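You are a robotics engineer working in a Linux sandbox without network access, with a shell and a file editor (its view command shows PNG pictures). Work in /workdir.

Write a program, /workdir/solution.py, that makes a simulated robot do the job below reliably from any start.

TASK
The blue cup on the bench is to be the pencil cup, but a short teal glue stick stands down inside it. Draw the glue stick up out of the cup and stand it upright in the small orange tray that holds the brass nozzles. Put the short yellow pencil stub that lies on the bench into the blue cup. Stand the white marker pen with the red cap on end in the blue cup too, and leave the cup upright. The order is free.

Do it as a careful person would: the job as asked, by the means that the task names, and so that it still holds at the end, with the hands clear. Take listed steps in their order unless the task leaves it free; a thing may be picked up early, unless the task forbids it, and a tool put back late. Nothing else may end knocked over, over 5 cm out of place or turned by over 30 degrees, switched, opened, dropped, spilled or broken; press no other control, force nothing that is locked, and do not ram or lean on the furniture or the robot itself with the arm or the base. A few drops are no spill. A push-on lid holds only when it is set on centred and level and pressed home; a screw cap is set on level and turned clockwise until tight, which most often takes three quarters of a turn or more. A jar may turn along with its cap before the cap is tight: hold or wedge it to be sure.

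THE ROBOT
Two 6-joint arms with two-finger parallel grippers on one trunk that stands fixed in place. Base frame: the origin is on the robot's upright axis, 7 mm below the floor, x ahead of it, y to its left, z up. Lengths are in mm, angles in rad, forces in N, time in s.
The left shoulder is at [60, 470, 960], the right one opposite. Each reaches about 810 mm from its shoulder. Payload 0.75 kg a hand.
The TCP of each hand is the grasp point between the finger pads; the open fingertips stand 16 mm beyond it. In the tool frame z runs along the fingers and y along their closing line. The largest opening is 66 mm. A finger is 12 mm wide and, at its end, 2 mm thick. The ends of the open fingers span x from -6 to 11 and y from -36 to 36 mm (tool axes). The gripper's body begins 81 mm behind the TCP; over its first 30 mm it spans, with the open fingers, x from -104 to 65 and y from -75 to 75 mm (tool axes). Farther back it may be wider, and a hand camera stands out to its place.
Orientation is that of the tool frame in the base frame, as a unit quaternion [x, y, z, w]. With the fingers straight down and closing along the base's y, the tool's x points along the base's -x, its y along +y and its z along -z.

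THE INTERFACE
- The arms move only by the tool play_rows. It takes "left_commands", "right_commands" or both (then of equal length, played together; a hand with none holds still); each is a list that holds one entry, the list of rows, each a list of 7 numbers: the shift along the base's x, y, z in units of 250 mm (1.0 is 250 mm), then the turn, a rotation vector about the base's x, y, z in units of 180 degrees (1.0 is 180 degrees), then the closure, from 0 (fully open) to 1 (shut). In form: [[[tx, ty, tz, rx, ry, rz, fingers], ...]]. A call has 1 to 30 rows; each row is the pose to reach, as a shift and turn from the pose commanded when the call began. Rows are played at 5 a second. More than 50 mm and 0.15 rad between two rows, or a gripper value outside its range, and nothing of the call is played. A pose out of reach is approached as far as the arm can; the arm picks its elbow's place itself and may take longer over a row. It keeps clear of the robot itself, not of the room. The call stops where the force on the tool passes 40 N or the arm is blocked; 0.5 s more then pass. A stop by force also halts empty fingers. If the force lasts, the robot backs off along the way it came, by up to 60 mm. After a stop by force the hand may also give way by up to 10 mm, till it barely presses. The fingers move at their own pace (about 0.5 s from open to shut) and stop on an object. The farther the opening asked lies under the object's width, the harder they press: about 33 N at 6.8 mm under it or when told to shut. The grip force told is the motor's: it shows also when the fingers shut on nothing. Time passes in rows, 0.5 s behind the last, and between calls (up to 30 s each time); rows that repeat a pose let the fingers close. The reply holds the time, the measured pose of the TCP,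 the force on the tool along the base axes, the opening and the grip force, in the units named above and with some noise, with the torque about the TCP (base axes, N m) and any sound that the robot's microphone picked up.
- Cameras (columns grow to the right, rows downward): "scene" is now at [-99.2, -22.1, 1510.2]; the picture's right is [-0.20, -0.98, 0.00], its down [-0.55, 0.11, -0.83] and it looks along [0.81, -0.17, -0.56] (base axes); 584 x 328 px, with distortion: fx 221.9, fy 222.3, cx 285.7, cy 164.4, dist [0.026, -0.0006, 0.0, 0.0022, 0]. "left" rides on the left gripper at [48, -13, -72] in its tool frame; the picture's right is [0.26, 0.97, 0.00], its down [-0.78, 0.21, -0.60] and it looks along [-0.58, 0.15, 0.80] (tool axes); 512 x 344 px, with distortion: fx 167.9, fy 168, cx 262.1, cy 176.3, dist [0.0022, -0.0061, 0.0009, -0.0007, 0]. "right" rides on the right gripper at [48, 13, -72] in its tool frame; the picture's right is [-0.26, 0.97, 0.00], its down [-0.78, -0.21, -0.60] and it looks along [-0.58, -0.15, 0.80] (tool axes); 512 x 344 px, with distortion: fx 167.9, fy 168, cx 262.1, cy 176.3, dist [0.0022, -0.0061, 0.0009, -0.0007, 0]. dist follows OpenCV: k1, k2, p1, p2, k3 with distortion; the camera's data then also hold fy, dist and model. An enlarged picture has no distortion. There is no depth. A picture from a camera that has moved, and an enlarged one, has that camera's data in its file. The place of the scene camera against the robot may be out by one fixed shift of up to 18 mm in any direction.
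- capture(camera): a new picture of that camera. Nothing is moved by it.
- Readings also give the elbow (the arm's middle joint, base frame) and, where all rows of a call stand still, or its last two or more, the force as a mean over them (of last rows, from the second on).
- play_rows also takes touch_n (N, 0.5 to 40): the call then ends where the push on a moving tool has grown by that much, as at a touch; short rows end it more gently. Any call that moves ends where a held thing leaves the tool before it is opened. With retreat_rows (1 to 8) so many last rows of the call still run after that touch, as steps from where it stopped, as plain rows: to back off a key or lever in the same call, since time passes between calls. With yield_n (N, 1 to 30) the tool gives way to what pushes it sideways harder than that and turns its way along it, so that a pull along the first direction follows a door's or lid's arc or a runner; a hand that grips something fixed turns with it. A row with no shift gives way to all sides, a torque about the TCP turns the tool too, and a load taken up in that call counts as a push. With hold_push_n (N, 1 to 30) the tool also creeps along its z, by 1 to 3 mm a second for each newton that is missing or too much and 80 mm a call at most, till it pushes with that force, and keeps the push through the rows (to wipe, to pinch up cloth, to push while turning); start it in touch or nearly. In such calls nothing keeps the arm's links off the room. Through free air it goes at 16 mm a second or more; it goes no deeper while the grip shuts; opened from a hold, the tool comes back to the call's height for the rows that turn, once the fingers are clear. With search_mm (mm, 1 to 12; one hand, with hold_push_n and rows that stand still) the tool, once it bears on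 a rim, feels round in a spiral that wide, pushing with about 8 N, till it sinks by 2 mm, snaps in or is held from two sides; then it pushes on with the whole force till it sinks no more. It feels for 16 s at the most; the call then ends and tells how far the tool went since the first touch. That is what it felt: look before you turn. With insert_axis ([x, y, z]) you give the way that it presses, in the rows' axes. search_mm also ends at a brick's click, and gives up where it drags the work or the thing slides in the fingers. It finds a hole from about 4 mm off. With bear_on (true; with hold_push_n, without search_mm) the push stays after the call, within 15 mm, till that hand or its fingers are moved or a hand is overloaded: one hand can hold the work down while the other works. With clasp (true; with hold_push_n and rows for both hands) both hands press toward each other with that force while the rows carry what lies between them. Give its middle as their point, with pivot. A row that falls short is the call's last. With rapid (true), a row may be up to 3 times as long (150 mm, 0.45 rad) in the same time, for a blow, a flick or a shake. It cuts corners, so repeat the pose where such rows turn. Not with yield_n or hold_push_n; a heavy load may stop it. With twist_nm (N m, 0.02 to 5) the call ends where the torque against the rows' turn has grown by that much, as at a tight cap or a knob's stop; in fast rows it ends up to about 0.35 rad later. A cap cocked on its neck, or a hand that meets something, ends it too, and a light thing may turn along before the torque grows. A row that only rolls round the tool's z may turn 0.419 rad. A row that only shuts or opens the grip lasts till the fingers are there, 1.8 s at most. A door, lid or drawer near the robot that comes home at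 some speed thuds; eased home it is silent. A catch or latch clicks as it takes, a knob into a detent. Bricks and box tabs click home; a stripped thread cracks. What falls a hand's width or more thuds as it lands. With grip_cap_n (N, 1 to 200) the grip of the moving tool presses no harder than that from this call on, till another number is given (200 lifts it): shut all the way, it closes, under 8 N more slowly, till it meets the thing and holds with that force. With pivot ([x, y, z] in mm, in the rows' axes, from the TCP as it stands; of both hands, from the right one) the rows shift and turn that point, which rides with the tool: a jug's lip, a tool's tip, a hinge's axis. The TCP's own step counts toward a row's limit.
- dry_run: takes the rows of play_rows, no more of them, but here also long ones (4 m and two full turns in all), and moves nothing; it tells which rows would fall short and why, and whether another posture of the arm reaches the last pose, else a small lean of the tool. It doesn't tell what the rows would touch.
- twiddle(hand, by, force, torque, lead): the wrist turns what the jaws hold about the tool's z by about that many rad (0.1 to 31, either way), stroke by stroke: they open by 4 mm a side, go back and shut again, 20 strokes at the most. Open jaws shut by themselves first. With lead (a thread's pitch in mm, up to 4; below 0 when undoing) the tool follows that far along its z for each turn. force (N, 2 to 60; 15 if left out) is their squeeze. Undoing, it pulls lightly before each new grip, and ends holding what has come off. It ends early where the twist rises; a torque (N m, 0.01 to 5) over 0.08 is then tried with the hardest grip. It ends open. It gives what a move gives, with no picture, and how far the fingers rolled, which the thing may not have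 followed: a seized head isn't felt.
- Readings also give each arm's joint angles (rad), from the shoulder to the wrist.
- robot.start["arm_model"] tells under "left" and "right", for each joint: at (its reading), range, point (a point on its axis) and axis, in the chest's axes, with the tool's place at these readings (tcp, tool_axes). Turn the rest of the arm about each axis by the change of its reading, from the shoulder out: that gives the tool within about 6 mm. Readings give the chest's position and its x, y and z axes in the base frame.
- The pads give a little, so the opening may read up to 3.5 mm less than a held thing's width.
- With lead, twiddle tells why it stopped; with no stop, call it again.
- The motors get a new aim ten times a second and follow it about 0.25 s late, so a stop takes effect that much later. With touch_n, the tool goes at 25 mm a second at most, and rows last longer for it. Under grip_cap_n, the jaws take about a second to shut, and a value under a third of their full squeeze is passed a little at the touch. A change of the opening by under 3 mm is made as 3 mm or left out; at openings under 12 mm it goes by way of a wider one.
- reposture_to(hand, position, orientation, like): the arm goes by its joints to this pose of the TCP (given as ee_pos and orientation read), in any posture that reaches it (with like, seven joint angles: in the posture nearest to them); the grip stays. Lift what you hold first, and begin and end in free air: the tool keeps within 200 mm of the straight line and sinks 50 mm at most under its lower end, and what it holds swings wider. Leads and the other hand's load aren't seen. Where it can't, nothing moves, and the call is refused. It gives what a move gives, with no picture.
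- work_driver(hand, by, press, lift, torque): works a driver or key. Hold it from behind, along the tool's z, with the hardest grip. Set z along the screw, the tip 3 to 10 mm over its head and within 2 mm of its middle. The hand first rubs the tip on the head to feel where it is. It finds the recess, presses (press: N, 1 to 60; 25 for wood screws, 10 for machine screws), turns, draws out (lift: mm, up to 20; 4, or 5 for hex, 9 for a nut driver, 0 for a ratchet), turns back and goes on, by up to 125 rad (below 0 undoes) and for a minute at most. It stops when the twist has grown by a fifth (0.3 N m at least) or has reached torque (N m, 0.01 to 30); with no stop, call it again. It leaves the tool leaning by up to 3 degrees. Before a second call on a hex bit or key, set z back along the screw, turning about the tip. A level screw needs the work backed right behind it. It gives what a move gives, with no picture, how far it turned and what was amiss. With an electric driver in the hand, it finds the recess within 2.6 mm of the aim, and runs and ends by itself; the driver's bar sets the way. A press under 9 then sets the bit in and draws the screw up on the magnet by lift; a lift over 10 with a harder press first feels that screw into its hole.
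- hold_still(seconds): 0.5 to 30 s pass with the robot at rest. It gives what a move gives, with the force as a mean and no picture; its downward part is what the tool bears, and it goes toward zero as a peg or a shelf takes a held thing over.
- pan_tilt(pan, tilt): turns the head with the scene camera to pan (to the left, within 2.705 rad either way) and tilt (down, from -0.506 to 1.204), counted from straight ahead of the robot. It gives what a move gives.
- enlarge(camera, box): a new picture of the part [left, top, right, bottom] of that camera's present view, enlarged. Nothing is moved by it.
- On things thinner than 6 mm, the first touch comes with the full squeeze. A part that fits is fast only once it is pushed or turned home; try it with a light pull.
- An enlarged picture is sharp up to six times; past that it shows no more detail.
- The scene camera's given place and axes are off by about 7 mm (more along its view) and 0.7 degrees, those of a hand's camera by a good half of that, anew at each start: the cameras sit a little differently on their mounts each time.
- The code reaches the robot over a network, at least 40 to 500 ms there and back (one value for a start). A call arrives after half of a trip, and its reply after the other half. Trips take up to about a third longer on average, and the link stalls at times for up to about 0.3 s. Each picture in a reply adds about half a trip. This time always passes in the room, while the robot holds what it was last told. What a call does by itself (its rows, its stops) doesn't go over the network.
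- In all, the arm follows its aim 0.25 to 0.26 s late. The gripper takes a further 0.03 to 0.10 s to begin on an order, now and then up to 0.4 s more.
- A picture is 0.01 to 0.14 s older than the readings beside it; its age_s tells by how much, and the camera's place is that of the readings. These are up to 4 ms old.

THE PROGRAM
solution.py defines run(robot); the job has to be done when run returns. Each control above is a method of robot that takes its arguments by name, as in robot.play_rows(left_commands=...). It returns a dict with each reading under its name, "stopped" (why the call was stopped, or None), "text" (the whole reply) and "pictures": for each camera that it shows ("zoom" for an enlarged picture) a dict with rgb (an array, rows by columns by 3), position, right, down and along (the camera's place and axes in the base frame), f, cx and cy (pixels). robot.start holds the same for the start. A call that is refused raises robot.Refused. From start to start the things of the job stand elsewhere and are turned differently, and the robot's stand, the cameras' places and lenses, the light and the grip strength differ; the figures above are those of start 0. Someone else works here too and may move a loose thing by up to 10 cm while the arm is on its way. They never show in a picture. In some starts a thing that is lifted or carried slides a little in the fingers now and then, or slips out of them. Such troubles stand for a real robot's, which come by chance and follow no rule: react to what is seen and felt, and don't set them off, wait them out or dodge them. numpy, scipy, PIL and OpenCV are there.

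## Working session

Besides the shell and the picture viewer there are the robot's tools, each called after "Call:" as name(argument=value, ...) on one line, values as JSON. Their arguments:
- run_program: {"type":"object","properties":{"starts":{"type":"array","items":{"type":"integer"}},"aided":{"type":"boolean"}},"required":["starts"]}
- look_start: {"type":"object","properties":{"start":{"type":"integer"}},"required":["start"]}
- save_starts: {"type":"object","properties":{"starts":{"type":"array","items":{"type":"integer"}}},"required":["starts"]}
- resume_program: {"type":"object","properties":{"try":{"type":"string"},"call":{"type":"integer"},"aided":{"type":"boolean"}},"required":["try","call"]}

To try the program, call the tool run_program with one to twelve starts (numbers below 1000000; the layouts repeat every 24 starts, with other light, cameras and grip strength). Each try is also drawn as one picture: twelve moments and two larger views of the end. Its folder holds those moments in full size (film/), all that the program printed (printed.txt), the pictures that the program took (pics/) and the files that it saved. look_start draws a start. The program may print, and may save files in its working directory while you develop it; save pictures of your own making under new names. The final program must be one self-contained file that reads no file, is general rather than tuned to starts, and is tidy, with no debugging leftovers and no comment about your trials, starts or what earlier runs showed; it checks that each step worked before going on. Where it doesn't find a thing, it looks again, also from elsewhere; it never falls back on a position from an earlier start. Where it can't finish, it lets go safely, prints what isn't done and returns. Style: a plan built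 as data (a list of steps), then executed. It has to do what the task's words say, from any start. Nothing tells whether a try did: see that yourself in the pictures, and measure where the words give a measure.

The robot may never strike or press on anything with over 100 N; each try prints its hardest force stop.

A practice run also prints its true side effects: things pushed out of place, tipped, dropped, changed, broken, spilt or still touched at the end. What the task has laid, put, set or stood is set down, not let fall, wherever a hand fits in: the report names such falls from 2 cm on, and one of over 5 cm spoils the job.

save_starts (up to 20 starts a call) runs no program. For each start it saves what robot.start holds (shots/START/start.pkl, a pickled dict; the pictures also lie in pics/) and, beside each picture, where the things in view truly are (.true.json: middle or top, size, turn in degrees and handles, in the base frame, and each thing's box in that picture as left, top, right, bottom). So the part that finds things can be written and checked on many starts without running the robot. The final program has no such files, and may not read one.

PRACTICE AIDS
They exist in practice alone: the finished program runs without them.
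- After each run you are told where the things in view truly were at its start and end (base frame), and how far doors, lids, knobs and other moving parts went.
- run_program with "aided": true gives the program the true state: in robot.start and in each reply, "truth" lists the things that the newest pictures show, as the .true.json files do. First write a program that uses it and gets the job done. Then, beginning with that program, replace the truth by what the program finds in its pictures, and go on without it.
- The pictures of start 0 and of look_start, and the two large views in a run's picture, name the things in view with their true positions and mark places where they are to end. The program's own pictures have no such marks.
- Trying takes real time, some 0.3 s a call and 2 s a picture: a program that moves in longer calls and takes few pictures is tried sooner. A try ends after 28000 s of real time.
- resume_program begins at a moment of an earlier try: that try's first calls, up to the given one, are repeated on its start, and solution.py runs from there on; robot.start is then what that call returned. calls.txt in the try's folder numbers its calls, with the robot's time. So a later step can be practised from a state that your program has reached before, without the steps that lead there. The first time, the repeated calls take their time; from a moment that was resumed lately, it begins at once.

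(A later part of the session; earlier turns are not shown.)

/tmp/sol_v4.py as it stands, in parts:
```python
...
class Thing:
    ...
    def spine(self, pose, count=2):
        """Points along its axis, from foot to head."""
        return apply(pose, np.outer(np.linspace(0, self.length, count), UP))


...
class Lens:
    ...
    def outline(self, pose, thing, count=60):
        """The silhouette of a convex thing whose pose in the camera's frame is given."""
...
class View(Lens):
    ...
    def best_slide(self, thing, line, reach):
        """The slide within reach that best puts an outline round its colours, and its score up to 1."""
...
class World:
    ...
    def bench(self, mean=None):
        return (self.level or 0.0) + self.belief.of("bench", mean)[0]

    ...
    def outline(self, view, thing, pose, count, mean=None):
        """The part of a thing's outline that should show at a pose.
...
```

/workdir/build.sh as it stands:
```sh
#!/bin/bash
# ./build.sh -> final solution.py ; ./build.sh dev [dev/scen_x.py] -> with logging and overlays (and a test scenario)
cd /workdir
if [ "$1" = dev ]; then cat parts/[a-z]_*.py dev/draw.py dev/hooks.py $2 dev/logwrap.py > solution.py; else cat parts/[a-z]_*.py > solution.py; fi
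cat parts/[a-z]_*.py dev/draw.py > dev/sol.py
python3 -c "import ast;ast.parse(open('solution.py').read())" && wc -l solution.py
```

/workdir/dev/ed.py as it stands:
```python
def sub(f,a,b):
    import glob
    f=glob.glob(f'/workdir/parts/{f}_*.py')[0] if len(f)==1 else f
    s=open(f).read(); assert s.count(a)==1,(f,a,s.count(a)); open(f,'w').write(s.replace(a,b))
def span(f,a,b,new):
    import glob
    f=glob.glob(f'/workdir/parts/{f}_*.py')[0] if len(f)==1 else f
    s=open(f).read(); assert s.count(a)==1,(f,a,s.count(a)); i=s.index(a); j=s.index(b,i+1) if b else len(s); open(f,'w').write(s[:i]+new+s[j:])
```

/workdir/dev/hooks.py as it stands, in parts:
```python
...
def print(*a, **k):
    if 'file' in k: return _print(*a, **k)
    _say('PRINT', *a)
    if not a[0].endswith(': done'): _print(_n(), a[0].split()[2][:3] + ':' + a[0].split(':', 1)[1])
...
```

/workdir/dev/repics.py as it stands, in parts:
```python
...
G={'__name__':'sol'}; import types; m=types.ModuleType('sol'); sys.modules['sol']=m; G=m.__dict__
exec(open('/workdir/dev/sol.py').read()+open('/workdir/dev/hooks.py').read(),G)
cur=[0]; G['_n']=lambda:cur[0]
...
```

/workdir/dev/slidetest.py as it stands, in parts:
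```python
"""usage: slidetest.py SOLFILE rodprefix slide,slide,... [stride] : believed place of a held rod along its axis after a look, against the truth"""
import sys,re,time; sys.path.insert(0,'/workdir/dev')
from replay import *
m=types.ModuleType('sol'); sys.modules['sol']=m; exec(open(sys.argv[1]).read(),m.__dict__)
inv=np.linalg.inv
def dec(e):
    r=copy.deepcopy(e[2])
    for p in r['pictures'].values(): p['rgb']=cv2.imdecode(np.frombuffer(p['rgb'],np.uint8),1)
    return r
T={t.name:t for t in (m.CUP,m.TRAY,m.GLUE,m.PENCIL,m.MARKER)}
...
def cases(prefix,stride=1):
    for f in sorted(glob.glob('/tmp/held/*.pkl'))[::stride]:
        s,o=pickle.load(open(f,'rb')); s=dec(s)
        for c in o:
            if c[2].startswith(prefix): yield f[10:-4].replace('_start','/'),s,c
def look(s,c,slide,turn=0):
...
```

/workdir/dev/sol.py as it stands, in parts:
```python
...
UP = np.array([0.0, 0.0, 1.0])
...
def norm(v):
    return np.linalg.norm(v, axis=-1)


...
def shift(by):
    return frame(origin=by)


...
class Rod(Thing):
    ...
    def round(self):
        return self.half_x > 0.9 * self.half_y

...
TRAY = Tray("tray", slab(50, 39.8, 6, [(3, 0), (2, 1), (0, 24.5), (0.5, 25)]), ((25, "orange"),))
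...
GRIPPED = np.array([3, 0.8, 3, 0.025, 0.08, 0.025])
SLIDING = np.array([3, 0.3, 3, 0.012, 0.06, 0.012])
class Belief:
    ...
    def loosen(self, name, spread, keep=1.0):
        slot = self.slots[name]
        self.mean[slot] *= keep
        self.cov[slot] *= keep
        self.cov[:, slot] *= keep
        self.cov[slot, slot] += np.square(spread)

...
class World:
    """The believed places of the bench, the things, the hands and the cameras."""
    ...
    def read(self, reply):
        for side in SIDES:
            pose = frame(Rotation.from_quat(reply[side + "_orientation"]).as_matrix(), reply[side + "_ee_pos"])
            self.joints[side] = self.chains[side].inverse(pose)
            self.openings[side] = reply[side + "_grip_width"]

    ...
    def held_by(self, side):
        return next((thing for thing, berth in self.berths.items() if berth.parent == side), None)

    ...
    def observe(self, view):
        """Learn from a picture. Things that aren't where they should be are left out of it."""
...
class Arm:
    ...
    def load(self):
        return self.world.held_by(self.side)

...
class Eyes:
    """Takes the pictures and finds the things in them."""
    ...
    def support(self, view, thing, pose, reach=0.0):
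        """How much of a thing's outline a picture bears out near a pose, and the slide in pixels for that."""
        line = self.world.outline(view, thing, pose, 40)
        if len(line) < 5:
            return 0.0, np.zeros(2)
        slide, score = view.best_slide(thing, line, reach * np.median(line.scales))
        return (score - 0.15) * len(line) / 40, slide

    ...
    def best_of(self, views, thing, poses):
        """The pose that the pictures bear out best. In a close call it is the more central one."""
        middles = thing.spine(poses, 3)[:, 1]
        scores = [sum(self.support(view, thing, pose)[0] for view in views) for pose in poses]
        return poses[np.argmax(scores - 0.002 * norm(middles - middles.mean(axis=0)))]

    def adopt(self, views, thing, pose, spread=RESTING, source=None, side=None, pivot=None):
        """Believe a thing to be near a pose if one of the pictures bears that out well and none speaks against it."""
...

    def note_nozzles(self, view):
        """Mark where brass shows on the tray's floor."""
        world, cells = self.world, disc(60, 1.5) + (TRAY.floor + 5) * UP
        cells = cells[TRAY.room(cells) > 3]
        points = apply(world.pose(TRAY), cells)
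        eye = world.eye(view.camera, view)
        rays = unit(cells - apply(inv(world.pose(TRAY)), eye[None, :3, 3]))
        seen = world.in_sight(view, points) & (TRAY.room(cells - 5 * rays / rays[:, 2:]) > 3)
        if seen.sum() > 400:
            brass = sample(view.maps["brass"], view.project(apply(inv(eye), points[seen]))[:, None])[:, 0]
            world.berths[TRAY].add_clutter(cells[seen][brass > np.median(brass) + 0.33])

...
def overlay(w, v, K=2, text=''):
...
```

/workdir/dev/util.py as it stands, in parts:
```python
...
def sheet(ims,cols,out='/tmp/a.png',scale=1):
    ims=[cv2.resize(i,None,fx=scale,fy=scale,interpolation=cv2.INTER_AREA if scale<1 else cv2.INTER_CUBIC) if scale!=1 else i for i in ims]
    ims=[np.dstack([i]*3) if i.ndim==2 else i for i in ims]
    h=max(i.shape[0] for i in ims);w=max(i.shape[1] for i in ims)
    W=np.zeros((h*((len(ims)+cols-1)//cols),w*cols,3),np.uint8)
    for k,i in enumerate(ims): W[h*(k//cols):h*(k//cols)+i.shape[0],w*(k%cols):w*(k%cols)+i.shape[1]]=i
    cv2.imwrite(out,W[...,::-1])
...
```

```bash
cd /workdir && python3 - <<'E'
import sys; sys.path.insert(0,'dev')
from ed import sub
sub('f','''    def seek_in_hand(self, views, rod, side):
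''','''    def adopt_held(self, views, rod, side, pose):
        tool = partial(self.world.tool, side)
        return self.adopt(views, rod, pose, GRIPPED, tool, side, (inv(pose) @ tool())[2, 3])

    def seek_in_hand(self, views, rod, side):
''')
sub('f','''        return self.adopt(views, rod, pose, GRIPPED, partial(self.world.tool, side), side, (inv(pose) @ tool)[2, 3])
''','''        return self.adopt_held(views, rod, side, pose)

    def seek_lengthwise(self, views, rod, side):
        """A held rod's sides look the same after it has slid along its axis, so a fit alone can miss that."""
        believed = self.world.pose(rod)
        pose = self.best_of(views, rod, believed @ shift(np.outer(np.arange(-32, 33, 2), UP)))
        if norm((pose - believed)[:3, 3]) > 5:
            self.adopt_held(views, rod, side, pose)
''')
sub('f','''        if TRAY in things:
            self.note_nozzles(views[0])
''','''        if world.held_by(side) in things:
            self.seek_lengthwise(views, world.held_by(side), side)
        if TRAY in things:
            self.note_nozzles(views[0])
''')
E
./build.sh; S=dev/sol.py; (python3 dev/slidetest.py $S glue 0; python3 dev/slidetest.py $S glue 10,20 3) > /tmp/o1 2>&1 & (python3 dev/slidetest.py $S mar 0;  python3 dev/slidetest.py $S mar 10,20 3; python3 dev/slidetest.py $S pen 0,8 2) > /tmp/o2 2>&1; wait; cat /tmp/o1 /tmp/o2
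```

```text
1710 solution.py
slide 0 n 213 trouble 0 pct [-4.1 -1.6  0.5  2.4  7.1] bad 2 0.65s ['023/105:57 -4', '023/108:56 -4']
slide 10 n 69 trouble 1 pct [-1.5 -0.8  0.9  2.8  4.4] bad 0 0.66s ['024/121:53 nan']
slide 20 n 69 trouble 2 pct [-2.  -1.1  0.4  2.6  4.8] bad 0 0.80s ['024/121:53 nan', '024/121:57 nan']
slide 0 n 265 trouble 1 pct [-9.  -2.5 -0.3  1.6  6.4] bad 4 0.48s ['023/112:150 -9', '034/212:129 -5', '034/260:134 -6', '037/309:165 nan', '037/312:174 -5']
slide 10 n 81 trouble 0 pct [-9.1 -2.1  0.6  6.   7.9] bad 1 0.51s ['023/112:150 -9']
slide 20 n 81 trouble 2 pct [-6.6 -2.1  0.4  5.1 19. ] bad 4 1.41s ['021/77:343 -4', '023/112:146 -7', '023/112:150 nan', '026/149:150 nan', '034/212:136 12', '034/284:132 19']
slide 0 n 68 trouble 0 pct [-2.4 -1.7 -0.7  0.6  2.6] bad 0 0.39s []
slide 8 n 68 trouble 0 pct [-1.7 -1.2 -0.2  3.2  7.7] bad 0 0.39s []
```

```bash
cd /workdir && S=dev/sol.py; (python3 dev/slidetest.py $S glue 26,-15,18:0.12,18:-0.12 4) > /tmp/o1 2>&1 & cat > /tmp/show.py <<'E'
import sys; want=sys.argv[1:]; sys.argv=['x','/workdir/dev/sol.py']; sys.path.insert(0,'/workdir/dev')
from slidetest import *
ims=[]
for a in want:
    tag0,n,sl=a.split(':')
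    s,o=pickle.load(open('/tmp/held/'+tag0.replace('/','_start')+'.pkl','rb')); s=dec(s); c=[c for c in o if c[0]==int(n)][0]
    V=[]; ov=m.World.view
    def view(w,*a): V.append(ov(w,*a)); return V[-1]
    m.World.view=view; oo=m.World.observe
    def obs(w,v):
        f=oo(w,v); print('  ',v.camera,{t.name[:3]:(round(f.shown[t],2),round(f.matched[t],2)) for t in f.shown}); return f
    m.World.observe=obs
    e,w,_=look(s,c,float(sl)); m.World.view=ov; m.World.observe=oo; rod=T[c[2]]
    E=m.Eyes.__new__(m.Eyes); E.world=w
    print(a,round(e,1))
    for v in V: print('  ',[int(100*E.support(v,rod,w.pose(rod)@m.shift(z*m.UP))[0]) for z in range(-24,25,3)])
    ims+=[cv2.resize(m.overlay(w,v,2,a),(700,440),interpolation=cv2.INTER_AREA) for v in V]
sheet(ims,2)
E
python3 /tmp/show.py 024/121:53:20 023/112:150:0 034/284:132:20; wait; cat /tmp/o1
```

```text
   scene {'tra': (0.7, np.float64(0.71)), 'cup': (0.55, np.float64(1.0)), 'pen': (0.85, np.float64(0.98))}
   left {'tra': (0.4, np.float64(0.96)), 'glu': (0.68, 0.0)}
024/121:53:20 nan
   [0, 0, 0, 0, 0, 0, 0, 0, 0, 0, 0, 0, 0, 0, 0, 0, 0]
   [21, 26, 23, 18, 13, 18, 14, 7, 5, 4, 6, 4, 8, 7, 5, 2, 1]
   scene {'tra': (0.55, np.float64(1.0)), 'cup': (0.37, np.float64(1.0)), 'glu': (0.68, np.float64(0.88))}
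   right {'tra': (0.55, np.float64(1.0)), 'cup': (0.57, np.float64(0.94)), 'glu': (0.35, np.float64(1.0)), 'mar': (0.37, np.float64(0.86)), 'pen': (0.52, np.float64(1.0))}
023/112:150:0 -9.0
   [0, 0, 0, 0, 0, 0, 0, 0, 0, 0, 0, 0, 0, 0, 0, 0, 0]
   [9, 10, 16, 14, 15, 19, 19, 22, 21, 19, 18, 15, 15, 17, 14, 16, 16]
   scene {'tra': (0.92, np.float64(0.96)), 'cup': (1.0, np.float64(1.0)), 'glu': (0.83, np.float64(0.94)), 'pen': (0.43, np.float64(0.77)), 'mar': (0.55, 0.0)}
   right {'tra': (0.9, np.float64(0.98)), 'cup': (0.68, np.float64(1.0)), 'glu': (0.83, np.float64(0.98)), 'mar': (0.72, np.float64(0.65)), 'pen': (0.42, np.float64(1.0))}
034/284:132:20 19.0
   [-8, -6, -5, -4, -3, 0, 2, 0, 0, 2, 0, 0, 3, 0, 0, 2, -2]
   [35, 40, 41, 38, 40, 34, 34, 30, 32, 28, 26, 26, 21, 19, 18, 12, 10]
slide 26 n 57 trouble 1 pct [-1.9 -0.6  0.8  2.8 31.1] bad 1 0.88s ['023/108:56 nan', '026/131:58 31']
slide -15 n 57 trouble 0 pct [-8.3 -5.4 -1.4  1.9  3.1] bad 11 0.62s ['021/76:52 -5', '022/86:60 -5', '023/108:49 -4', '023/108:52 -4', '023/108:56 -5', '024/116:47 -8', '026/131:58 -5', '026/143:53 -8']
slide 18:0.12 n 57 trouble 2 pct [-2.3 -0.5  1.   9.3 17.7] bad 3 0.73s ['023/108:52 nan', '023/108:56 nan', '023/112:62 13', '026/131:58 18', '026/157:50 12']
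slide 18:-0.12 n 57 trouble 1 pct [-3.7 -0.9  1.   4.1 13.7] bad 1 0.63s ['023/108:56 nan', '026/157:50 14']
```

View /tmp/a.png

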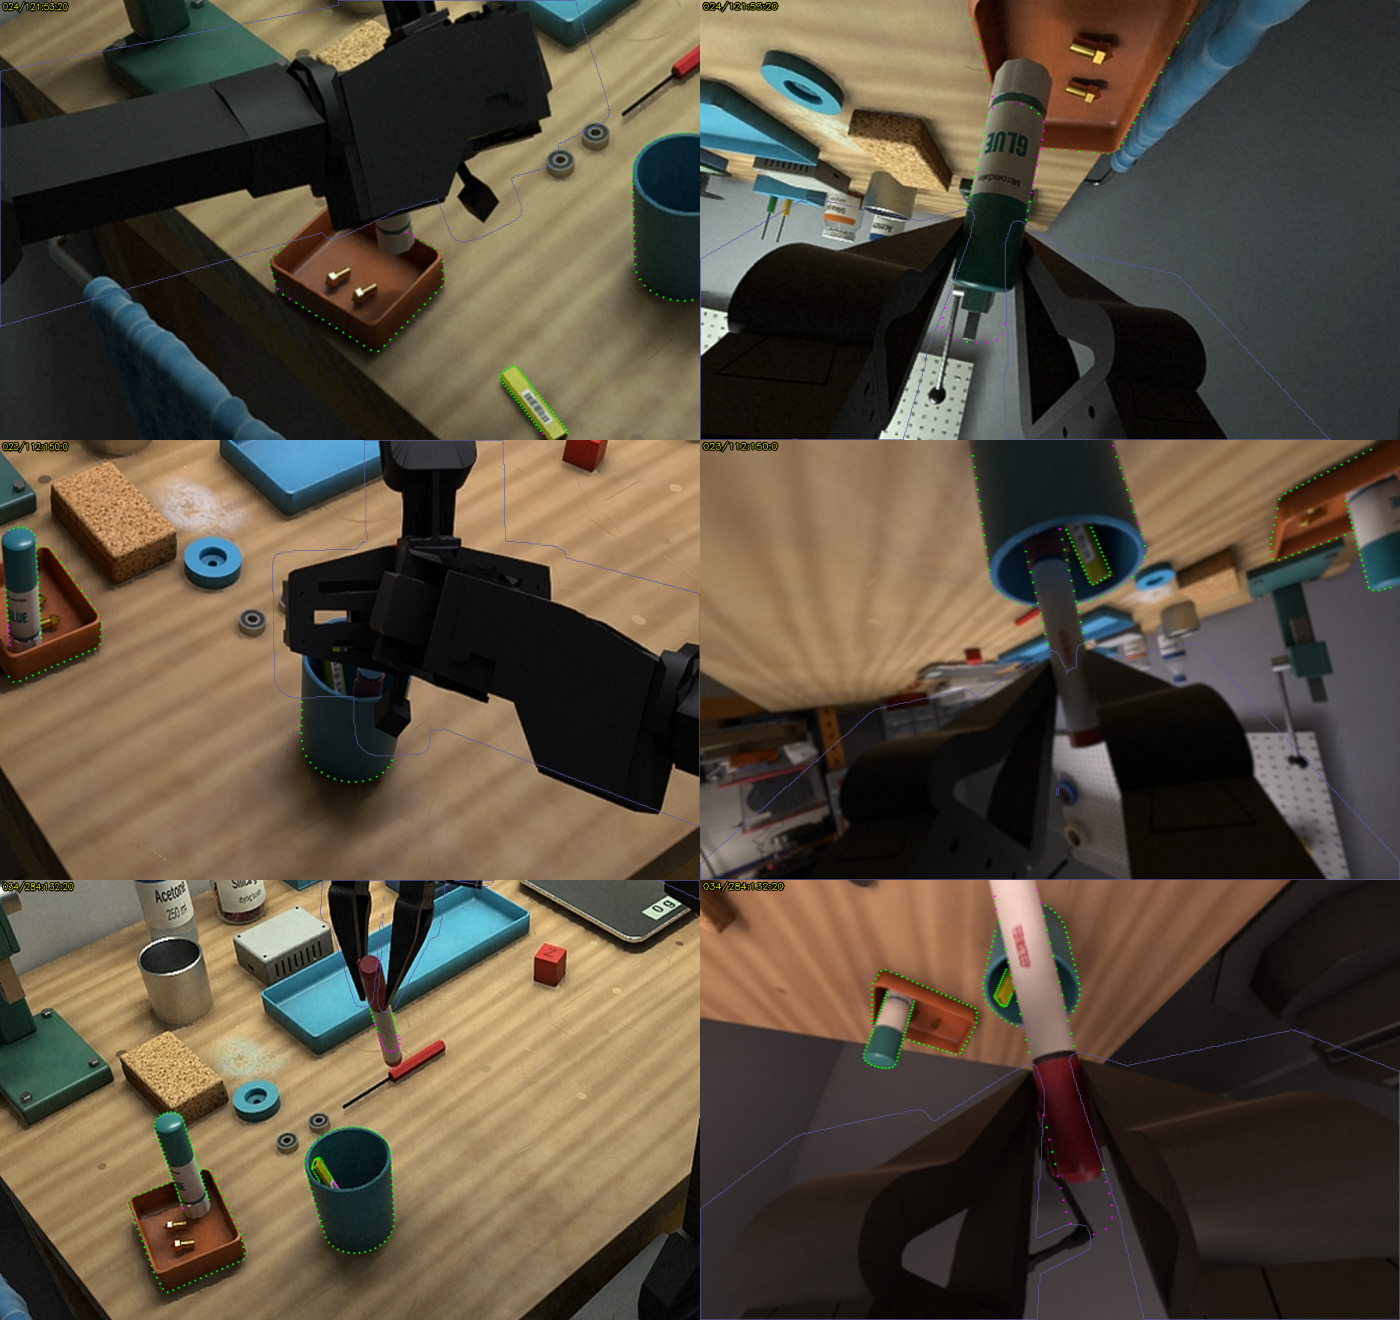

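```bash
cd /workdir && python3 - <<'E'
import sys; sys.path.insert(0,'dev')
from ed import sub
sub('f','''    def adopt_held(self, views, rod, side, pose):
        tool = partial(self.world.tool, side)
        return self.adopt(views, rod, pose, GRIPPED, tool, side, (inv(pose) @ tool())[2, 3])

''','')
sub('f','''        return self.adopt_held(views, rod, side, pose)

    def seek_lengthwise(self, views, rod, side):
        """A held rod's sides look the same after it has slid along its axis, so a fit alone can miss that."""
        believed = self.world.pose(rod)
        pose = self.best_of(views, rod, believed @ shift(np.outer(np.arange(-32, 33, 2), UP)))
        if norm((pose - believed)[:3, 3]) > 5:
            self.adopt_held(views, rod, side, pose)
''','''        return self.adopt(views, rod, pose, GRIPPED, partial(self.world.tool, side), side, (inv(pose) @ tool)[2, 3])

    def follow_slide(self, views, rod):
        """Catch up with a held rod that has slid along its axis, which leaves its sides as they were. True if it has."""
        lengths = np.arange(-32, 33, 2)
        slides = shift(np.outer(lengths, UP))
        scores = self.scores(views, rod, self.world.pose(rod) @ slides) - 0.002 * np.abs(lengths)
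        slid = scores.max() > scores[np.abs(lengths) < 3].max() + 0.03
        if slid:
            self.world.berths[rod].rest = self.world.berths[rod].rest @ slides[scores.argmax()]
            self.world.belief.loosen(rod.name, SLIDING)
        return slid
''')
sub('f','''    def best_of(self, views, thing, poses):
''','''    def scores(self, views, thing, poses):
        return np.array([sum(self.support(view, thing, pose)[0] for view in views) for pose in poses])

    def best_of(self, views, thing, poses):
''')
sub('f','''        scores = [sum(self.support(view, thing, pose)[0] for view in views) for pose in poses]
        return poses[np.argmax(scores - 0.002''','''        return poses[np.argmax(self.scores(views, thing, poses) - 0.002''')
sub('f','''        if world.held_by(side) in things:
            self.seek_lengthwise(views, world.held_by(side), side)
''','')
sub('f','''        fit = world.observe(views[0])
        for thing in things:
''','''        held = world.held_by(side)
        if BEFORE and held in things:
            self.follow_slide(views, held)
        fit = world.observe(views[0])
        if AFTER and held in things and self.follow_slide(views, held):
            fit = world.observe(views[0])
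        for thing in things:
''')
E
./build.sh; cp /tmp/final_v4.py solution.py
(cat dev/sol.py; echo "BEFORE,AFTER=1,0") > /tmp/sB.py; (cat dev/sol.py; echo "BEFORE,AFTER=0,1") > /tmp/sA.py
for v in A B; do (S=/tmp/s$v.py; python3 dev/slidetest.py $S glue 0 2; python3 dev/slidetest.py $S glue 10,20 3; python3 dev/slidetest.py $S glue 26,18:0.12,18:-0.12 4; python3 dev/slidetest.py $S mar 0,20 3; ) > /tmp/o$v 2>&1 & done; wait; cat /tmp/oA; echo; cat /tmp/oB
```

```text
1715 solution.py
slide 0 n 111 trouble 0 pct [-4.1 -1.9  0.7  2.6  7.1] bad 1 0.68s ['023/108:56 -4']
slide 10 n 69 trouble 0 pct [-1.8 -1.4  0.8  2.8  4.4] bad 0 0.68s []
slide 20 n 69 trouble 0 pct [-2.5 -1.1  0.5  2.5  4.2] bad 0 0.72s []
slide 26 n 57 trouble 0 pct [-3.7 -0.7  0.6  2.5  7.1] bad 0 0.82s []
slide 18:0.12 n 57 trouble 0 pct [-1.4 -0.8  0.7  7.8 12.6] bad 1 0.83s ['036/304:50 13']
slide 18:-0.12 n 57 trouble 0 pct [-4.3 -1.1  0.8  3.7  7.6] bad 1 0.73s ['023/108:56 -4']
slide 0 n 81 trouble 0 pct [-7.2 -4.5 -0.3  1.   1.8] bad 5 0.50s ['023/106:157 -5', '023/112:143 -5', '023/112:146 -7', '034/212:129 -5', '037/319:138 -6']
slide 20 n 81 trouble 0 pct [-9.2 -4.   0.3  5.1 19. ] bad 6 0.66s ['023/106:157 -5', '023/112:146 -8', '023/112:150 -9', '034/212:136 18', '034/284:132 19', '037/319:142 -4']

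slide 0 n 111 trouble 0 pct [-4.1 -1.7  0.7  2.5  7.1] bad 1 0.66s ['023/108:56 -4']
slide 10 n 69 trouble 0 pct [-4.4 -1.8  0.1  1.7  2. ] bad 1 0.64s ['023/109:53 -4']
slide 20 n 69 trouble 0 pct [-3.5 -1.7  0.   1.7  2.1] bad 0 0.64s []
slide 26 n 57 trouble 0 pct [-4.2 -1.7  0.4  2.   8.7] bad 1 0.69s ['023/108:56 -4']
slide 18:0.12 n 57 trouble 0 pct [-2.6 -1.1  0.5  1.9  9. ] bad 0 0.70s []
slide 18:-0.12 n 57 trouble 0 pct [-4.5 -2.   0.4  1.8  2.3] bad 1 0.66s ['023/108:56 -4']
slide 0 n 81 trouble 0 pct [-7.6 -3.7 -0.4  1.   1.7] bad 4 0.48s ['021/77:353 -5', '023/106:157 -4', '023/112:146 -8', '034/212:129 -5']
slide 20 n 81 trouble 0 pct [-9.1 -5.1  0.1  3.5 18.9] bad 10 0.48s ['021/77:343 -8', '021/77:350 -8', '021/77:353 -5', '023/106:157 -5', '023/112:146 -9', '023/112:150 -9', '034/212:129 -4', '034/212:136 18']
```

```bash
cd /workdir && python3 - <<'E'
import sys; sys.path.insert(0,'dev')
from ed import sub
sub('f','''    def scores(self, views, thing, poses):
        return np.array([sum(self.support(view, thing, pose)[0] for view in views) for pose in poses])

''','')
sub('f','''        return poses[np.argmax(self.scores(views, thing, poses) - 0.002''','''        scores = [sum(self.support(view, thing, pose)[0] for view in views) for pose in poses]
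        return poses[np.argmax(scores - 0.002''')
s=open('parts/f_eyes.py').read(); a=s.index('    def follow_slide'); b=s.index('    def note_nozzles')
s=s[:a]+'''    def follow_slide(self, view, rod):
        """Catch up with a held rod that has slid along its axis. A fit misses that, since the sides still match."""
        world, lengths = self.world, np.arange(-32, 33, 2)
        slides = shift(np.outer(lengths, UP))
        scores = [self.support(view, rod, pose)[0] for pose in world.pose(rod) @ slides] - 0.001 * np.abs(lengths)
        if scores.max() > scores[np.abs(lengths) < 3].max() + 0.05:
            world.berths[rod].rest = world.berths[rod].rest @ slides[scores.argmax()]
            world.belief.loosen(rod.name, SLIDING)

'''+s[b:]; open('parts/f_eyes.py','w').write(s)
sub('f','''        held = world.held_by(side)
        if BEFORE and held in things:
            self.follow_slide(views, held)
        fit = world.observe(views[0])
        if AFTER and held in things and self.follow_slide(views, held):
            fit = world.observe(views[0])
''','''        if world.held_by(side) in things:
            self.follow_slide(views[0], world.held_by(side))
        fit = world.observe(views[0])
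''')
E
./build.sh; cp /tmp/final_v4.py solution.py; S=dev/sol.py
(python3 dev/slidetest.py $S glue 0; python3 dev/slidetest.py $S glue 10,20 3; python3 dev/slidetest.py $S glue 26,18:0.12,18:-0.12 4) > /tmp/o1 2>&1 & (python3 dev/slidetest.py $S mar 0;  python3 dev/slidetest.py $S mar 10,20 3; python3 dev/slidetest.py $S pen 0,8 2) > /tmp/o2 2>&1; wait; cat /tmp/o1 /tmp/o2
python3 dev/repics.py 039_start1080 040_start1080 63; awk '{n=substr($1,2)+0; if(n>=58) print}' /tmp/rp/dbg.txt | sed 's/  */ /g' | cut -c1-190
```

```text
1708 solution.py
slide 0 n 213 trouble 0 pct [-4.1 -1.6  0.5  2.1  7.1] bad 2 0.55s ['023/105:57 -4', '023/108:56 -4']
slide 10 n 69 trouble 0 pct [-4.4 -1.9  0.1  1.7  2. ] bad 1 0.54s ['023/109:53 -4']
slide 20 n 69 trouble 0 pct [-3.6 -1.7  0.1  1.6  2.1] bad 0 0.53s []
slide 26 n 57 trouble 0 pct [-4.2 -1.7  0.5  2.  14.9] bad 2 0.61s ['023/108:56 -4', '026/131:58 15']
slide 18:0.12 n 57 trouble 0 pct [-2.6 -1.   0.5  2.4 21. ] bad 1 0.56s ['036/291:52 21']
slide 18:-0.12 n 57 trouble 0 pct [-4.5 -2.   0.2  1.9  2.3] bad 1 0.57s ['023/108:56 -4']
slide 0 n 265 trouble 0 pct [-7.6 -2.4 -0.3  1.5 11. ] bad 4 0.38s ['021/76:192 11', '021/76:195 11', '023/112:146 -8', '034/212:129 -5']
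slide 10 n 81 trouble 0 pct [-11.2  -3.5   0.2   4.8   7.9] bad 4 0.41s ['020/67:200 -5', '021/77:350 -5', '023/112:143 -7', '034/212:132 -11']
slide 20 n 81 trouble 1 pct [-9.9 -8.7 -0.1  3.7 19.8] bad 16 0.52s ['021/77:336 nan', '021/77:343 -9', '021/77:350 -9', '021/77:353 -5', '023/106:150 -7', '023/106:153 -6', '023/106:157 -5', '023/112:146 -9']
slide 0 n 68 trouble 0 pct [-2.4 -1.7 -0.7  0.6  2.6] bad 0 0.31s []
slide 8 n 68 trouble 0 pct [-3.8 -1.3 -0.3  1.8  4.4] bad 0 0.31s []
[58] obs scene strain 0 tra 0.83/1.00 glu 0.27/1.00 pen 1.00/0.97 bench 871.1
[59] obs left strain 2 tra 0.67/0.90 cup 0.17/1.00 glu 0.77/0.98 bench 869.5
[59] glue mid [456. 262.1 984.5] foot in tray [28. 94.3 66.9] tilt 8.9 tip in glue [ 6.2 -0.3 100.1] tray [541.7 293.8 869.5]
[59] travel left [ 540.5 262.2 1023.8] [0.58, 0.2, 1.63, -0.68, 0.79, 1.04]
[59] arrived off by [ 4.4 0.7 -17.6]
[59] glue mid [548.3 263.1 940.8] foot in tray [-29.6 11.7 22.5] tilt 1.1 tip in glue [ 6.2 -0.3 100.1] tray [541.7 293.8 869.5]
[62] obs scene strain 2 tra 0.82/1.00 glu 0.30/1.00 pen 1.00/0.95 bench 869.3
[63] obs left strain 1 tra 0.33/1.00 glu 0.78/0.98 bench 869.5
[63] glue mid [541. 263.6 940.9] foot in tray [-21.9 22.1 22.9] tilt 4.8 tip in glue [ 8.1 -0.4 100.2] tray [542.4 293.8 869.5]
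[63] line left [ 541.8 262.3 1015.9] miss [0. 0. 0.]
[63] line left [541.8 262.3 997.9] miss [0. 0. 0.]
[63] arrived off by [ 1.3 1.3 -16. ]
[63] glue mid [547.7 264.3 917.4] foot in tray [-28.2 10.7 -0.8] tilt 2.6 tip in glue [ 8.1 -0.4 100.2] tray [542.4 293.8 869.5]
[70] glue mid [547.7 264.3 917.4] foot in tray [-28.2 10.7 -0.8] tilt 2.6 tip in glue [ 8.1 -0.4 100.2] tray [542.4 293.8 869.5]
```

```bash
cd /workdir && python3 - <<'E'
import sys; sys.path.insert(0,'dev')
from ed import sub
sub('f','''    def best_of(self, views, thing, poses):
''','''    def scores(self, views, thing, poses):
        return np.array([sum(self.support(view, thing, pose)[0] for view in views) for pose in poses])

    def best_of(self, views, thing, poses):
''')
sub('f','''        scores = [sum(self.support(view, thing, pose)[0] for view in views) for pose in poses]
        return poses[np.argmax(scores - 0.002''','''        return poses[np.argmax(self.scores(views, thing, poses) - 0.002''')
sub('f','def follow_slide(self, view, rod)','def follow_slide(self, views, rod)')
sub('f','np.arange(-32, 33, 2)','np.arange(-38, 39, 2)')
sub('f','[self.support(view, rod, pose)[0] for pose in world.pose(rod) @ slides] - 0.001 *','self.scores(views, rod, world.pose(rod) @ slides) - 0.001 *')
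sub('f','.max() + 0.05:','.max() + 0.04:')
sub('f','self.follow_slide(views[0], ','self.follow_slide(views, ')
E
./build.sh; cp /tmp/final_v4.py solution.py; S=dev/sol.py
(python3 dev/slidetest.py $S glue 0; python3 dev/slidetest.py $S glue 20,30 3; python3 dev/slidetest.py $S glue 18:0.12,18:-0.12 4) > /tmp/o1 2>&1 & (python3 dev/slidetest.py $S mar 0;  python3 dev/slidetest.py $S mar 20,30 3; python3 dev/slidetest.py $S pen 0) > /tmp/o2 2>&1; wait; cat /tmp/o1 /tmp/o2
python3 dev/repics.py 039_start1080 040_start1080 63; awk '{n=substr($1,2)+0; if(n>=58&&n<=63) print}' /tmp/rp/dbg.txt | sed 's/  */ /g' | cut -c1-190 | grep "glue mid" | head -3
```

```text
1710 solution.py
slide 0 n 213 trouble 0 pct [-4.1 -1.9  0.4  2.   7.1] bad 2 0.60s ['023/105:57 -4', '023/108:56 -4']
slide 20 n 69 trouble 0 pct [-3.5 -1.7  0.   1.7  1.8] bad 0 0.59s []
slide 30 n 69 trouble 0 pct [-4.  -1.8  0.   1.7  1.9] bad 0 0.62s []
slide 18:0.12 n 57 trouble 0 pct [-3.2 -1.1  0.5  1.8  9. ] bad 0 0.61s []
slide 18:-0.12 n 57 trouble 0 pct [-4.5 -2.   0.2  1.8  2.3] bad 1 0.60s ['023/108:56 -4']
slide 0 n 265 trouble 1 pct [-9.3 -3.  -0.3  1.5  3.9] bad 8 0.42s ['021/76:192 nan', '021/77:353 -5', '023/106:157 -4', '023/112:146 -8', '023/113:158 -4', '034/212:129 -5', '034/260:134 -9', '037/312:135 -5']
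slide 20 n 81 trouble 0 pct [-9.1 -5.3  0.   3.5 17.9] bad 10 0.48s ['021/77:343 -8', '021/77:350 -8', '021/77:353 -5', '022/86:165 -5', '023/106:157 -5', '023/112:146 -9', '023/112:150 -9', '034/212:129 -4']
slide 30 n 81 trouble 0 pct [-13.4  -5.3  -0.1   2.1   9.9] bad 11 0.56s ['021/77:336 -7', '021/77:343 -5', '021/77:350 -13', '021/77:353 -4', '022/86:165 -5', '023/106:157 -4', '023/112:146 -8', '023/112:150 -9']
slide 0 n 135 trouble 1 pct [-7.6 -1.8 -0.7  0.2  2.6] bad 1 0.37s ['024/119:94 -8', '024/119:102 nan']
[59] glue mid [454.1 262.2 975.3] foot in tray [29.2 96. 57.7] tilt 9.2 tip in glue [ 6.3 -0.3 109.5] tray [541.7 293.8 869.6]
[59] glue mid [548. 263. 931.3] foot in tray [-29.5 12.1 13.1] tilt 0.9 tip in glue [ 6.3 -0.3 109.5] tray [541.7 293.8 869.6]
[63] glue mid [541.1 263.7 939.5] foot in tray [-21.7 21.7 21.4] tilt 4.7 tip in glue [ 7.9 -0.4 101.5] tray [542.4 293.7 869.5]
```

```bash
cd /workdir && cat > /tmp/curves.py <<'E'
import sys; part=sys.argv[1]; sys.argv=['x','/tmp/sol_v4.py']; sys.path.insert(0,'/workdir/dev')
from slidetest import *
Z=np.arange(-60,61,2); out=[]
for pre in part.split(','):
  for tag,s,c in cases(pre):
    cur={}; oo=m.World.observe; V=[]
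    def obs(w,v):
        V.append(v)
        if len(V)==2:
            rod=T[c[2]]; P=w.pose(rod); down=np.sign(P[2,2]); cur['z']=rod.spine(P,3)[1][2]-w.bench(); cur['cos']=abs(P[2,2]); C=np.zeros((2,len(Z),2))
            for i,u in enumerate(V):
                for j,z in enumerate(Z):
                    l=w.outline(u,rod,P@m.shift(z*down*m.UP),60)
                    if len(l)>=5: C[i,j]=u.best_slide(rod,l,0)[1],len(l)/60
            cur['C']=C
        return oo(w,v)
    m.World.observe=obs; r=look(s,c,0); m.World.observe=oo
    if r and not np.isnan(r[0]):
        w=r[1]; rod=T[c[2]]; truez=rod.spine(w.pose(rod),3)[1][2]-w.bench()-r[0]
        out.append((pre,f'{tag}:{c[0]}',(truez-cur['z'])/cur['cos'],cur['C']))
pickle.dump(out,open(f'/tmp/curves_{part[:3]}.pkl','wb'))
E
python3 /tmp/curves.py glue & python3 /tmp/curves.py mar,pen; wait
cat > /tmp/ev.py <<'E'
import pickle,numpy as np
D=pickle.load(open('/tmp/curves_glu.pkl','rb'))+pickle.load(open('/tmp/curves_mar.pkl','rb')); Z=np.arange(-60,61,2)
def sumv(b,vs): return lambda C,k: sum((C[v,:,0]-b)*C[v,:,1] for v in vs)
def meanv(vs): return lambda C,k: sum(C[v,:,0]*C[v,k,1].mean() for v in vs)
def rel(vs): return lambda C,k: sum((C[v,:,0]-C[v,k,0].mean())*C[v,:,1] for v in vs)
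for nm,f in dict(both15=sumv(.15,(0,1)),both35=sumv(.35,(0,1)),both50=sumv(.5,(0,1)),hand15=sumv(.15,(1,)),hand35=sumv(.35,(1,)),hand50=sumv(.5,(1,)),handmean=lambda C,k:C[1,:,0]*.7,bothrel=rel((0,1))).items():
    row=[]
    for pre in ('glue','mar','pen'):
        for sl in (0,20,30) if pre!='pen' else (0,):
            E=[]
            for p,tag,t,C in D:
                if p!=pre: continue
                L=Z-sl; k=np.abs(L)<=36; s=np.where(k,f(C,k)-.001*np.abs(L),-9)
                z=Z[s.argmax()] if s.max()>s[np.abs(L)<3].max()+.04 else sl
                E.append(z-t)
            E=np.array(E); row.append(f'{pre}{sl}: -{(E<-7).sum()}/+{(E>9).sum()}')
    print(nm.ljust(9),*[r.ljust(15) for r in row])
E
python3 /tmp/ev.py
```

```text
both15    glue0: -2/+0    glue20: -4/+0   glue30: -4/+0   mar0: -3/+1     mar20: -3/+13   mar30: -2/+10   pen0: -0/+0    
both35    glue0: -1/+1    glue20: -4/+0   glue30: -4/+0   mar0: -4/+1     mar20: -3/+9    mar30: -2/+6    pen0: -0/+0    
both50    glue0: -0/+1    glue20: -3/+0   glue30: -3/+0   mar0: -4/+1     mar20: -4/+10   mar30: -2/+6    pen0: -0/+1    
hand15    glue0: -1/+1    glue20: -5/+1   glue30: -5/+2   mar0: -2/+1     mar20: -5/+18   mar30: -2/+13   pen0: -0/+0    
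hand35    glue0: -1/+1    glue20: -4/+2   glue30: -4/+3   mar0: -3/+1     mar20: -5/+10   mar30: -2/+11   pen0: -0/+0    
hand50    glue0: -0/+1    glue20: -4/+4   glue30: -4/+2   mar0: -4/+1     mar20: -6/+14   mar30: -2/+9    pen0: -0/+0    
handmean  glue0: -0/+1    glue20: -4/+2   glue30: -4/+2   mar0: -5/+0     mar20: -6/+3    mar30: -2/+5    pen0: -0/+0    
bothrel   glue0: -0/+1    glue20: -5/+0   glue30: -4/+0   mar0: -3/+2     mar20: -3/+8    mar30: -2/+5    pen0: -0/+0    
```

```bash
cd /workdir && python3 - <<'E'
import sys; sys.path.insert(0,'dev')
from ed import sub
sub('f','''    def scores(self, views, thing, poses):
        return np.array([sum(self.support(view, thing, pose)[0] for view in views) for pose in poses])

''','')
sub('f','''        return poses[np.argmax(self.scores(views, thing, poses) - 0.002''','''        scores = [sum(self.support(view, thing, pose)[0] for view in views) for pose in poses]
        return poses[np.argmax(scores - 0.002''')
s=open('parts/f_eyes.py').read(); a=s.index('    def follow_slide'); b=s.index('    def note_nozzles')
s=s[:a]+'''    def follow_slide(self, view, rod):
        """Catch up with a held rod that has slid along its axis. A fit misses that, since the sides still match."""
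        world, lengths = self.world, np.arange(-36, 37, 2)
        slides = shift(np.outer(lengths, UP))
        lines = [world.outline(view, rod, pose, 60) for pose in world.pose(rod) @ slides]
        scores = [view.best_slide(rod, line, 0)[1] if len(line) > 4 else 0 for line in lines] - np.abs(lengths) / 700
        if scores.max() > scores[np.abs(lengths) < 3].max() + 0.06:
            world.berths[rod].rest = world.berths[rod].rest @ slides[scores.argmax()]
            world.belief.loosen(rod.name, SLIDING)

'''+s[b:]; open('parts/f_eyes.py','w').write(s)
sub('f','self.follow_slide(views, ','self.follow_slide(views[0], ')
E
./build.sh; cp /tmp/final_v4.py solution.py; S=dev/sol.py
python3 dev/repics.py 039_start1080 040_start1080 63; awk '{n=substr($1,2)+0; if(n>=58&&n<=63) print}' /tmp/rp/dbg.txt | sed 's/  */ /g' | cut -c1-190 | grep "glue mid" | head -3
(python3 dev/slidetest.py $S glue 0; python3 dev/slidetest.py $S glue 20,30 3; python3 dev/slidetest.py $S glue 18:0.12,18:-0.12 4) > /tmp/o1 2>&1 & (python3 dev/slidetest.py $S mar 0;  python3 dev/slidetest.py $S mar 20,30,0:0.15 3; python3 dev/slidetest.py $S pen 0) > /tmp/o2 2>&1; wait; cat /tmp/o1 /tmp/o2
```

```text
1709 solution.py
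[59] glue mid [455.9 262.2 984.7] foot in tray [28.1 94.4 67. ] tilt 9.0 tip in glue [ 6.2 -0.3 100. ] tray [541.8 293.9 869.5]
[59] glue mid [548.2 263.2 940.9] foot in tray [-29.5 11.9 22.6] tilt 1.0 tip in glue [ 6.2 -0.3 100. ] tray [541.8 293.9 869.5]
[63] glue mid [540.9 263.6 940.9] foot in tray [-21.9 22.1 22.9] tilt 4.7 tip in glue [ 8.2 -0.4 100.1] tray [542.5 293.8 869.5]
slide 0 n 213 trouble 0 pct [-4.1 -1.6  0.5  2.1  7.1] bad 2 0.56s ['023/105:57 -4', '023/108:56 -4']
slide 20 n 69 trouble 0 pct [-3.5 -1.8  0.1  1.7  2.2] bad 0 0.56s []
slide 30 n 69 trouble 0 pct [-3.6 -1.9  0.1  1.7  1.9] bad 0 0.56s []
slide 18:0.12 n 57 trouble 0 pct [-2.5 -1.   0.6  5.  21. ] bad 2 0.62s ['026/131:58 15', '036/291:52 21']
slide 18:-0.12 n 57 trouble 0 pct [-4.5 -2.   0.4  2.1  8.8] bad 1 0.61s ['023/108:56 -4']
slide 0 n 265 trouble 3 pct [-10.3  -2.4  -0.3   1.4  10.3] bad 4 0.41s ['021/76:192 nan', '034/212:129 -5', '037/309:151 nan', '037/309:158 nan', '037/309:165 10', '037/312:174 -10', '037/312:178 -8']
slide 20 n 81 trouble 1 pct [-12.6  -8.2  -0.6   0.9   8.6] bad 18 0.53s ['021/77:343 nan', '021/77:350 -9', '021/77:353 -5', '022/86:158 -7', '022/86:161 -8', '022/86:165 -13', '023/106:150 -9', '023/106:153 -6']
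slide 30 n 81 trouble 0 pct [-13.4 -10.6  -0.3   1.    2.1] bad 19 0.57s ['020/71:237 -5', '021/74:233 -6', '021/77:336 -7', '021/77:343 -12', '021/77:350 -13', '022/86:158 -11', '023/106:150 -11', '023/106:153 -5']
Traceback (most recent call last):
  File "/workdir/dev/slidetest.py", line 40, in <module>
    r=look(s,c,*map(float,sl.split(':')))
  File "/workdir/dev/slidetest.py", line 29, in look
    try: views=e.watch(side,ves,rod,arrived=c[4][0]=='capture'); ok=True
               ~~~~~~~^^^^^^^^^^^^^^^^^^^^^^^^^^^^^^^^^^^^^^^^^
  File "<string>", line 1240, in watch
  File "<string>", line 735, in observe
  File "<string>", line 735, in <genexpr>
KeyError: <sol.Rod object at 0x7f75c5e25590>
slide 0 n 135 trouble 1 pct [-7.6 -1.9 -0.7  0.4  4.6] bad 3 0.35s ['020/70:185 -4', '022/78:108 -7', '024/119:94 -8', '024/119:102 nan']
```

```bash
cd /workdir && python3 - <<'E'
import sys; sys.path.insert(0,'dev')
from ed import sub
sub('d','any(fit.matched[thing] < 0.5 for thing in things)','any(share < 0.5 for share in fit.matched.values())')
import pickle,numpy as np
D=pickle.load(open('/tmp/curves_glu.pkl','rb'))+pickle.load(open('/tmp/curves_mar.pkl','rb')); Z=np.arange(-60,61,2)
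for win in (3,5,7):
  for pre in ('glue','mar','pen'):
    row=[]
    for sl in (0,12,20,30):
        G=[]
        for p,tag,t,C in D:
            if p!=pre or abs(t)>5: continue
            L=Z-sl; s=np.where(np.abs(L)<=36,C[1,:,0]-np.abs(L)/700,-9); G.append(s.max()-s[np.abs(L)<win].max())
        row.append((sl,np.sort(G)[-4:].round(2).tolist() if sl==0 else np.percentile(G,[2,10,50]).round(2).tolist()))
    print(win,pre,*row)
E
```

```text
3 glue (0, [0.05, 0.05, 0.05, 0.07]) (12, [0.07, 0.13, 0.24]) (20, [0.08, 0.16, 0.28]) (30, [0.1, 0.2, 0.36])
3 mar (0, [0.07, 0.14, 0.19, 0.54]) (12, [0.07, 0.14, 0.26]) (20, [0.11, 0.18, 0.32]) (30, [0.13, 0.23, 0.4])
3 pen (0, [0.12, 0.2, 0.24, 0.67]) (12, [0.03, 0.05, 0.12]) (20, [0.03, 0.07, 0.16]) (30, [0.06, 0.14, 0.28])
5 glue (0, [0.01, 0.01, 0.02, 0.04]) (12, [0.07, 0.12, 0.22]) (20, [0.08, 0.16, 0.27]) (30, [0.1, 0.18, 0.34])
5 mar (0, [0.07, 0.14, 0.19, 0.39]) (12, [0.05, 0.11, 0.23]) (20, [0.1, 0.16, 0.31]) (30, [0.13, 0.21, 0.38])
5 pen (0, [0.0, 0.01, 0.15, 0.31]) (12, [0.02, 0.04, 0.11]) (20, [0.02, 0.07, 0.15]) (30, [0.05, 0.13, 0.26])
7 glue (0, [0.0, 0.0, 0.0, 0.03]) (12, [0.07, 0.11, 0.19]) (20, [0.07, 0.14, 0.25]) (30, [0.1, 0.17, 0.32])
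7 mar (0, [0.05, 0.07, 0.14, 0.19]) (12, [0.01, 0.09, 0.19]) (20, [0.09, 0.16, 0.29]) (30, [0.12, 0.19, 0.36])
7 pen (0, [0.0, 0.0, 0.0, 0.0]) (12, [0.02, 0.04, 0.11]) (20, [0.02, 0.06, 0.14]) (30, [0.05, 0.11, 0.23])
```

```bash
cd /workdir && python3 - <<'E'
import sys; sys.path.insert(0,'dev')
from ed import sub
sub('f','np.abs(lengths) < 3','np.abs(lengths) < 7')
sub('f','that has slid along its axis. A fit misses that, since the sides still match.','that has slid far along its axis. A fit misses that, as the sides still match.')
E
./build.sh; cp /tmp/final_v4.py solution.py; S=dev/sol.py
python3 dev/repics.py 039_start1080 040_start1080 63; awk '{n=substr($1,2)+0; if(n>=58&&n<=63) print}' /tmp/rp/dbg.txt | sed 's/  */ /g' | cut -c1-190 | grep "glue mid" | head -3
(python3 dev/slidetest.py $S glue 0; python3 dev/slidetest.py $S glue 9,13,20,30 3; python3 dev/slidetest.py $S glue 18:0.12,18:-0.12 4) > /tmp/o1 2>&1 & (python3 dev/slidetest.py $S mar 0;  python3 dev/slidetest.py $S mar 20,0:0.15 3; python3 dev/slidetest.py $S pen 0) > /tmp/o2 2>&1; wait; cat /tmp/o1 /tmp/o2
```

```text
1709 solution.py
[59] glue mid [455.9 262.2 984.7] foot in tray [28.1 94.4 67. ] tilt 9.0 tip in glue [ 6.2 -0.3 100. ] tray [541.8 293.9 869.5]
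[59] glue mid [548.2 263.2 940.9] foot in tray [-29.5 11.9 22.6] tilt 1.0 tip in glue [ 6.2 -0.3 100. ] tray [541.8 293.9 869.5]
[63] glue mid [540.9 263.6 940.9] foot in tray [-21.9 22.1 22.9] tilt 4.7 tip in glue [ 8.2 -0.4 100.1] tray [542.5 293.8 869.5]
slide 0 n 213 trouble 0 pct [-4.1 -1.6  0.5  2.4  7.1] bad 2 0.56s ['023/105:57 -4', '023/108:56 -4']
slide 9 n 69 trouble 0 pct [-3.4 -1.5  0.8  2.5  9.2] bad 0 0.53s []
slide 13 n 69 trouble 0 pct [-3.4 -1.9  0.2  1.7  2.2] bad 0 0.54s []
slide 20 n 69 trouble 0 pct [-3.5 -1.8  0.1  1.7  2.2] bad 0 0.57s []
slide 30 n 69 trouble 0 pct [-3.6 -1.9  0.1  1.7  1.9] bad 0 0.56s []
slide 18:0.12 n 57 trouble 0 pct [-1.6 -0.9  0.6 14.9 21. ] bad 5 0.57s ['026/131:54 21', '026/131:58 18', '034/212:47 14', '036/291:52 21', '036/304:50 13']
slide 18:-0.12 n 57 trouble 0 pct [-4.5 -2.   0.4  2.1  8.8] bad 1 0.54s ['023/108:56 -4']
slide 0 n 265 trouble 3 pct [-7.7 -2.4 -0.3  1.6 10.3] bad 3 0.41s ['021/76:192 nan', '034/212:129 -5', '037/309:151 nan', '037/309:158 nan', '037/309:165 10', '037/312:178 -8']
slide 20 n 81 trouble 1 pct [-12.6  -6.6  -0.2   2.    8.6] bad 13 0.52s ['021/77:343 nan', '021/77:350 -9', '021/77:353 -5', '022/86:165 -13', '023/106:153 -6', '023/106:157 -5', '023/112:146 -7', '023/112:150 -5']
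slide 0:0.15 n 81 trouble 0 pct [-8.8 -2.4  0.   2.1  3.1] bad 2 0.43s ['021/77:350 -9', '034/212:129 -4']
slide 0 n 135 trouble 2 pct [-3.6 -1.8 -0.7  0.2  2.6] bad 0 0.35s ['024/119:94 nan', '024/119:102 nan']
```

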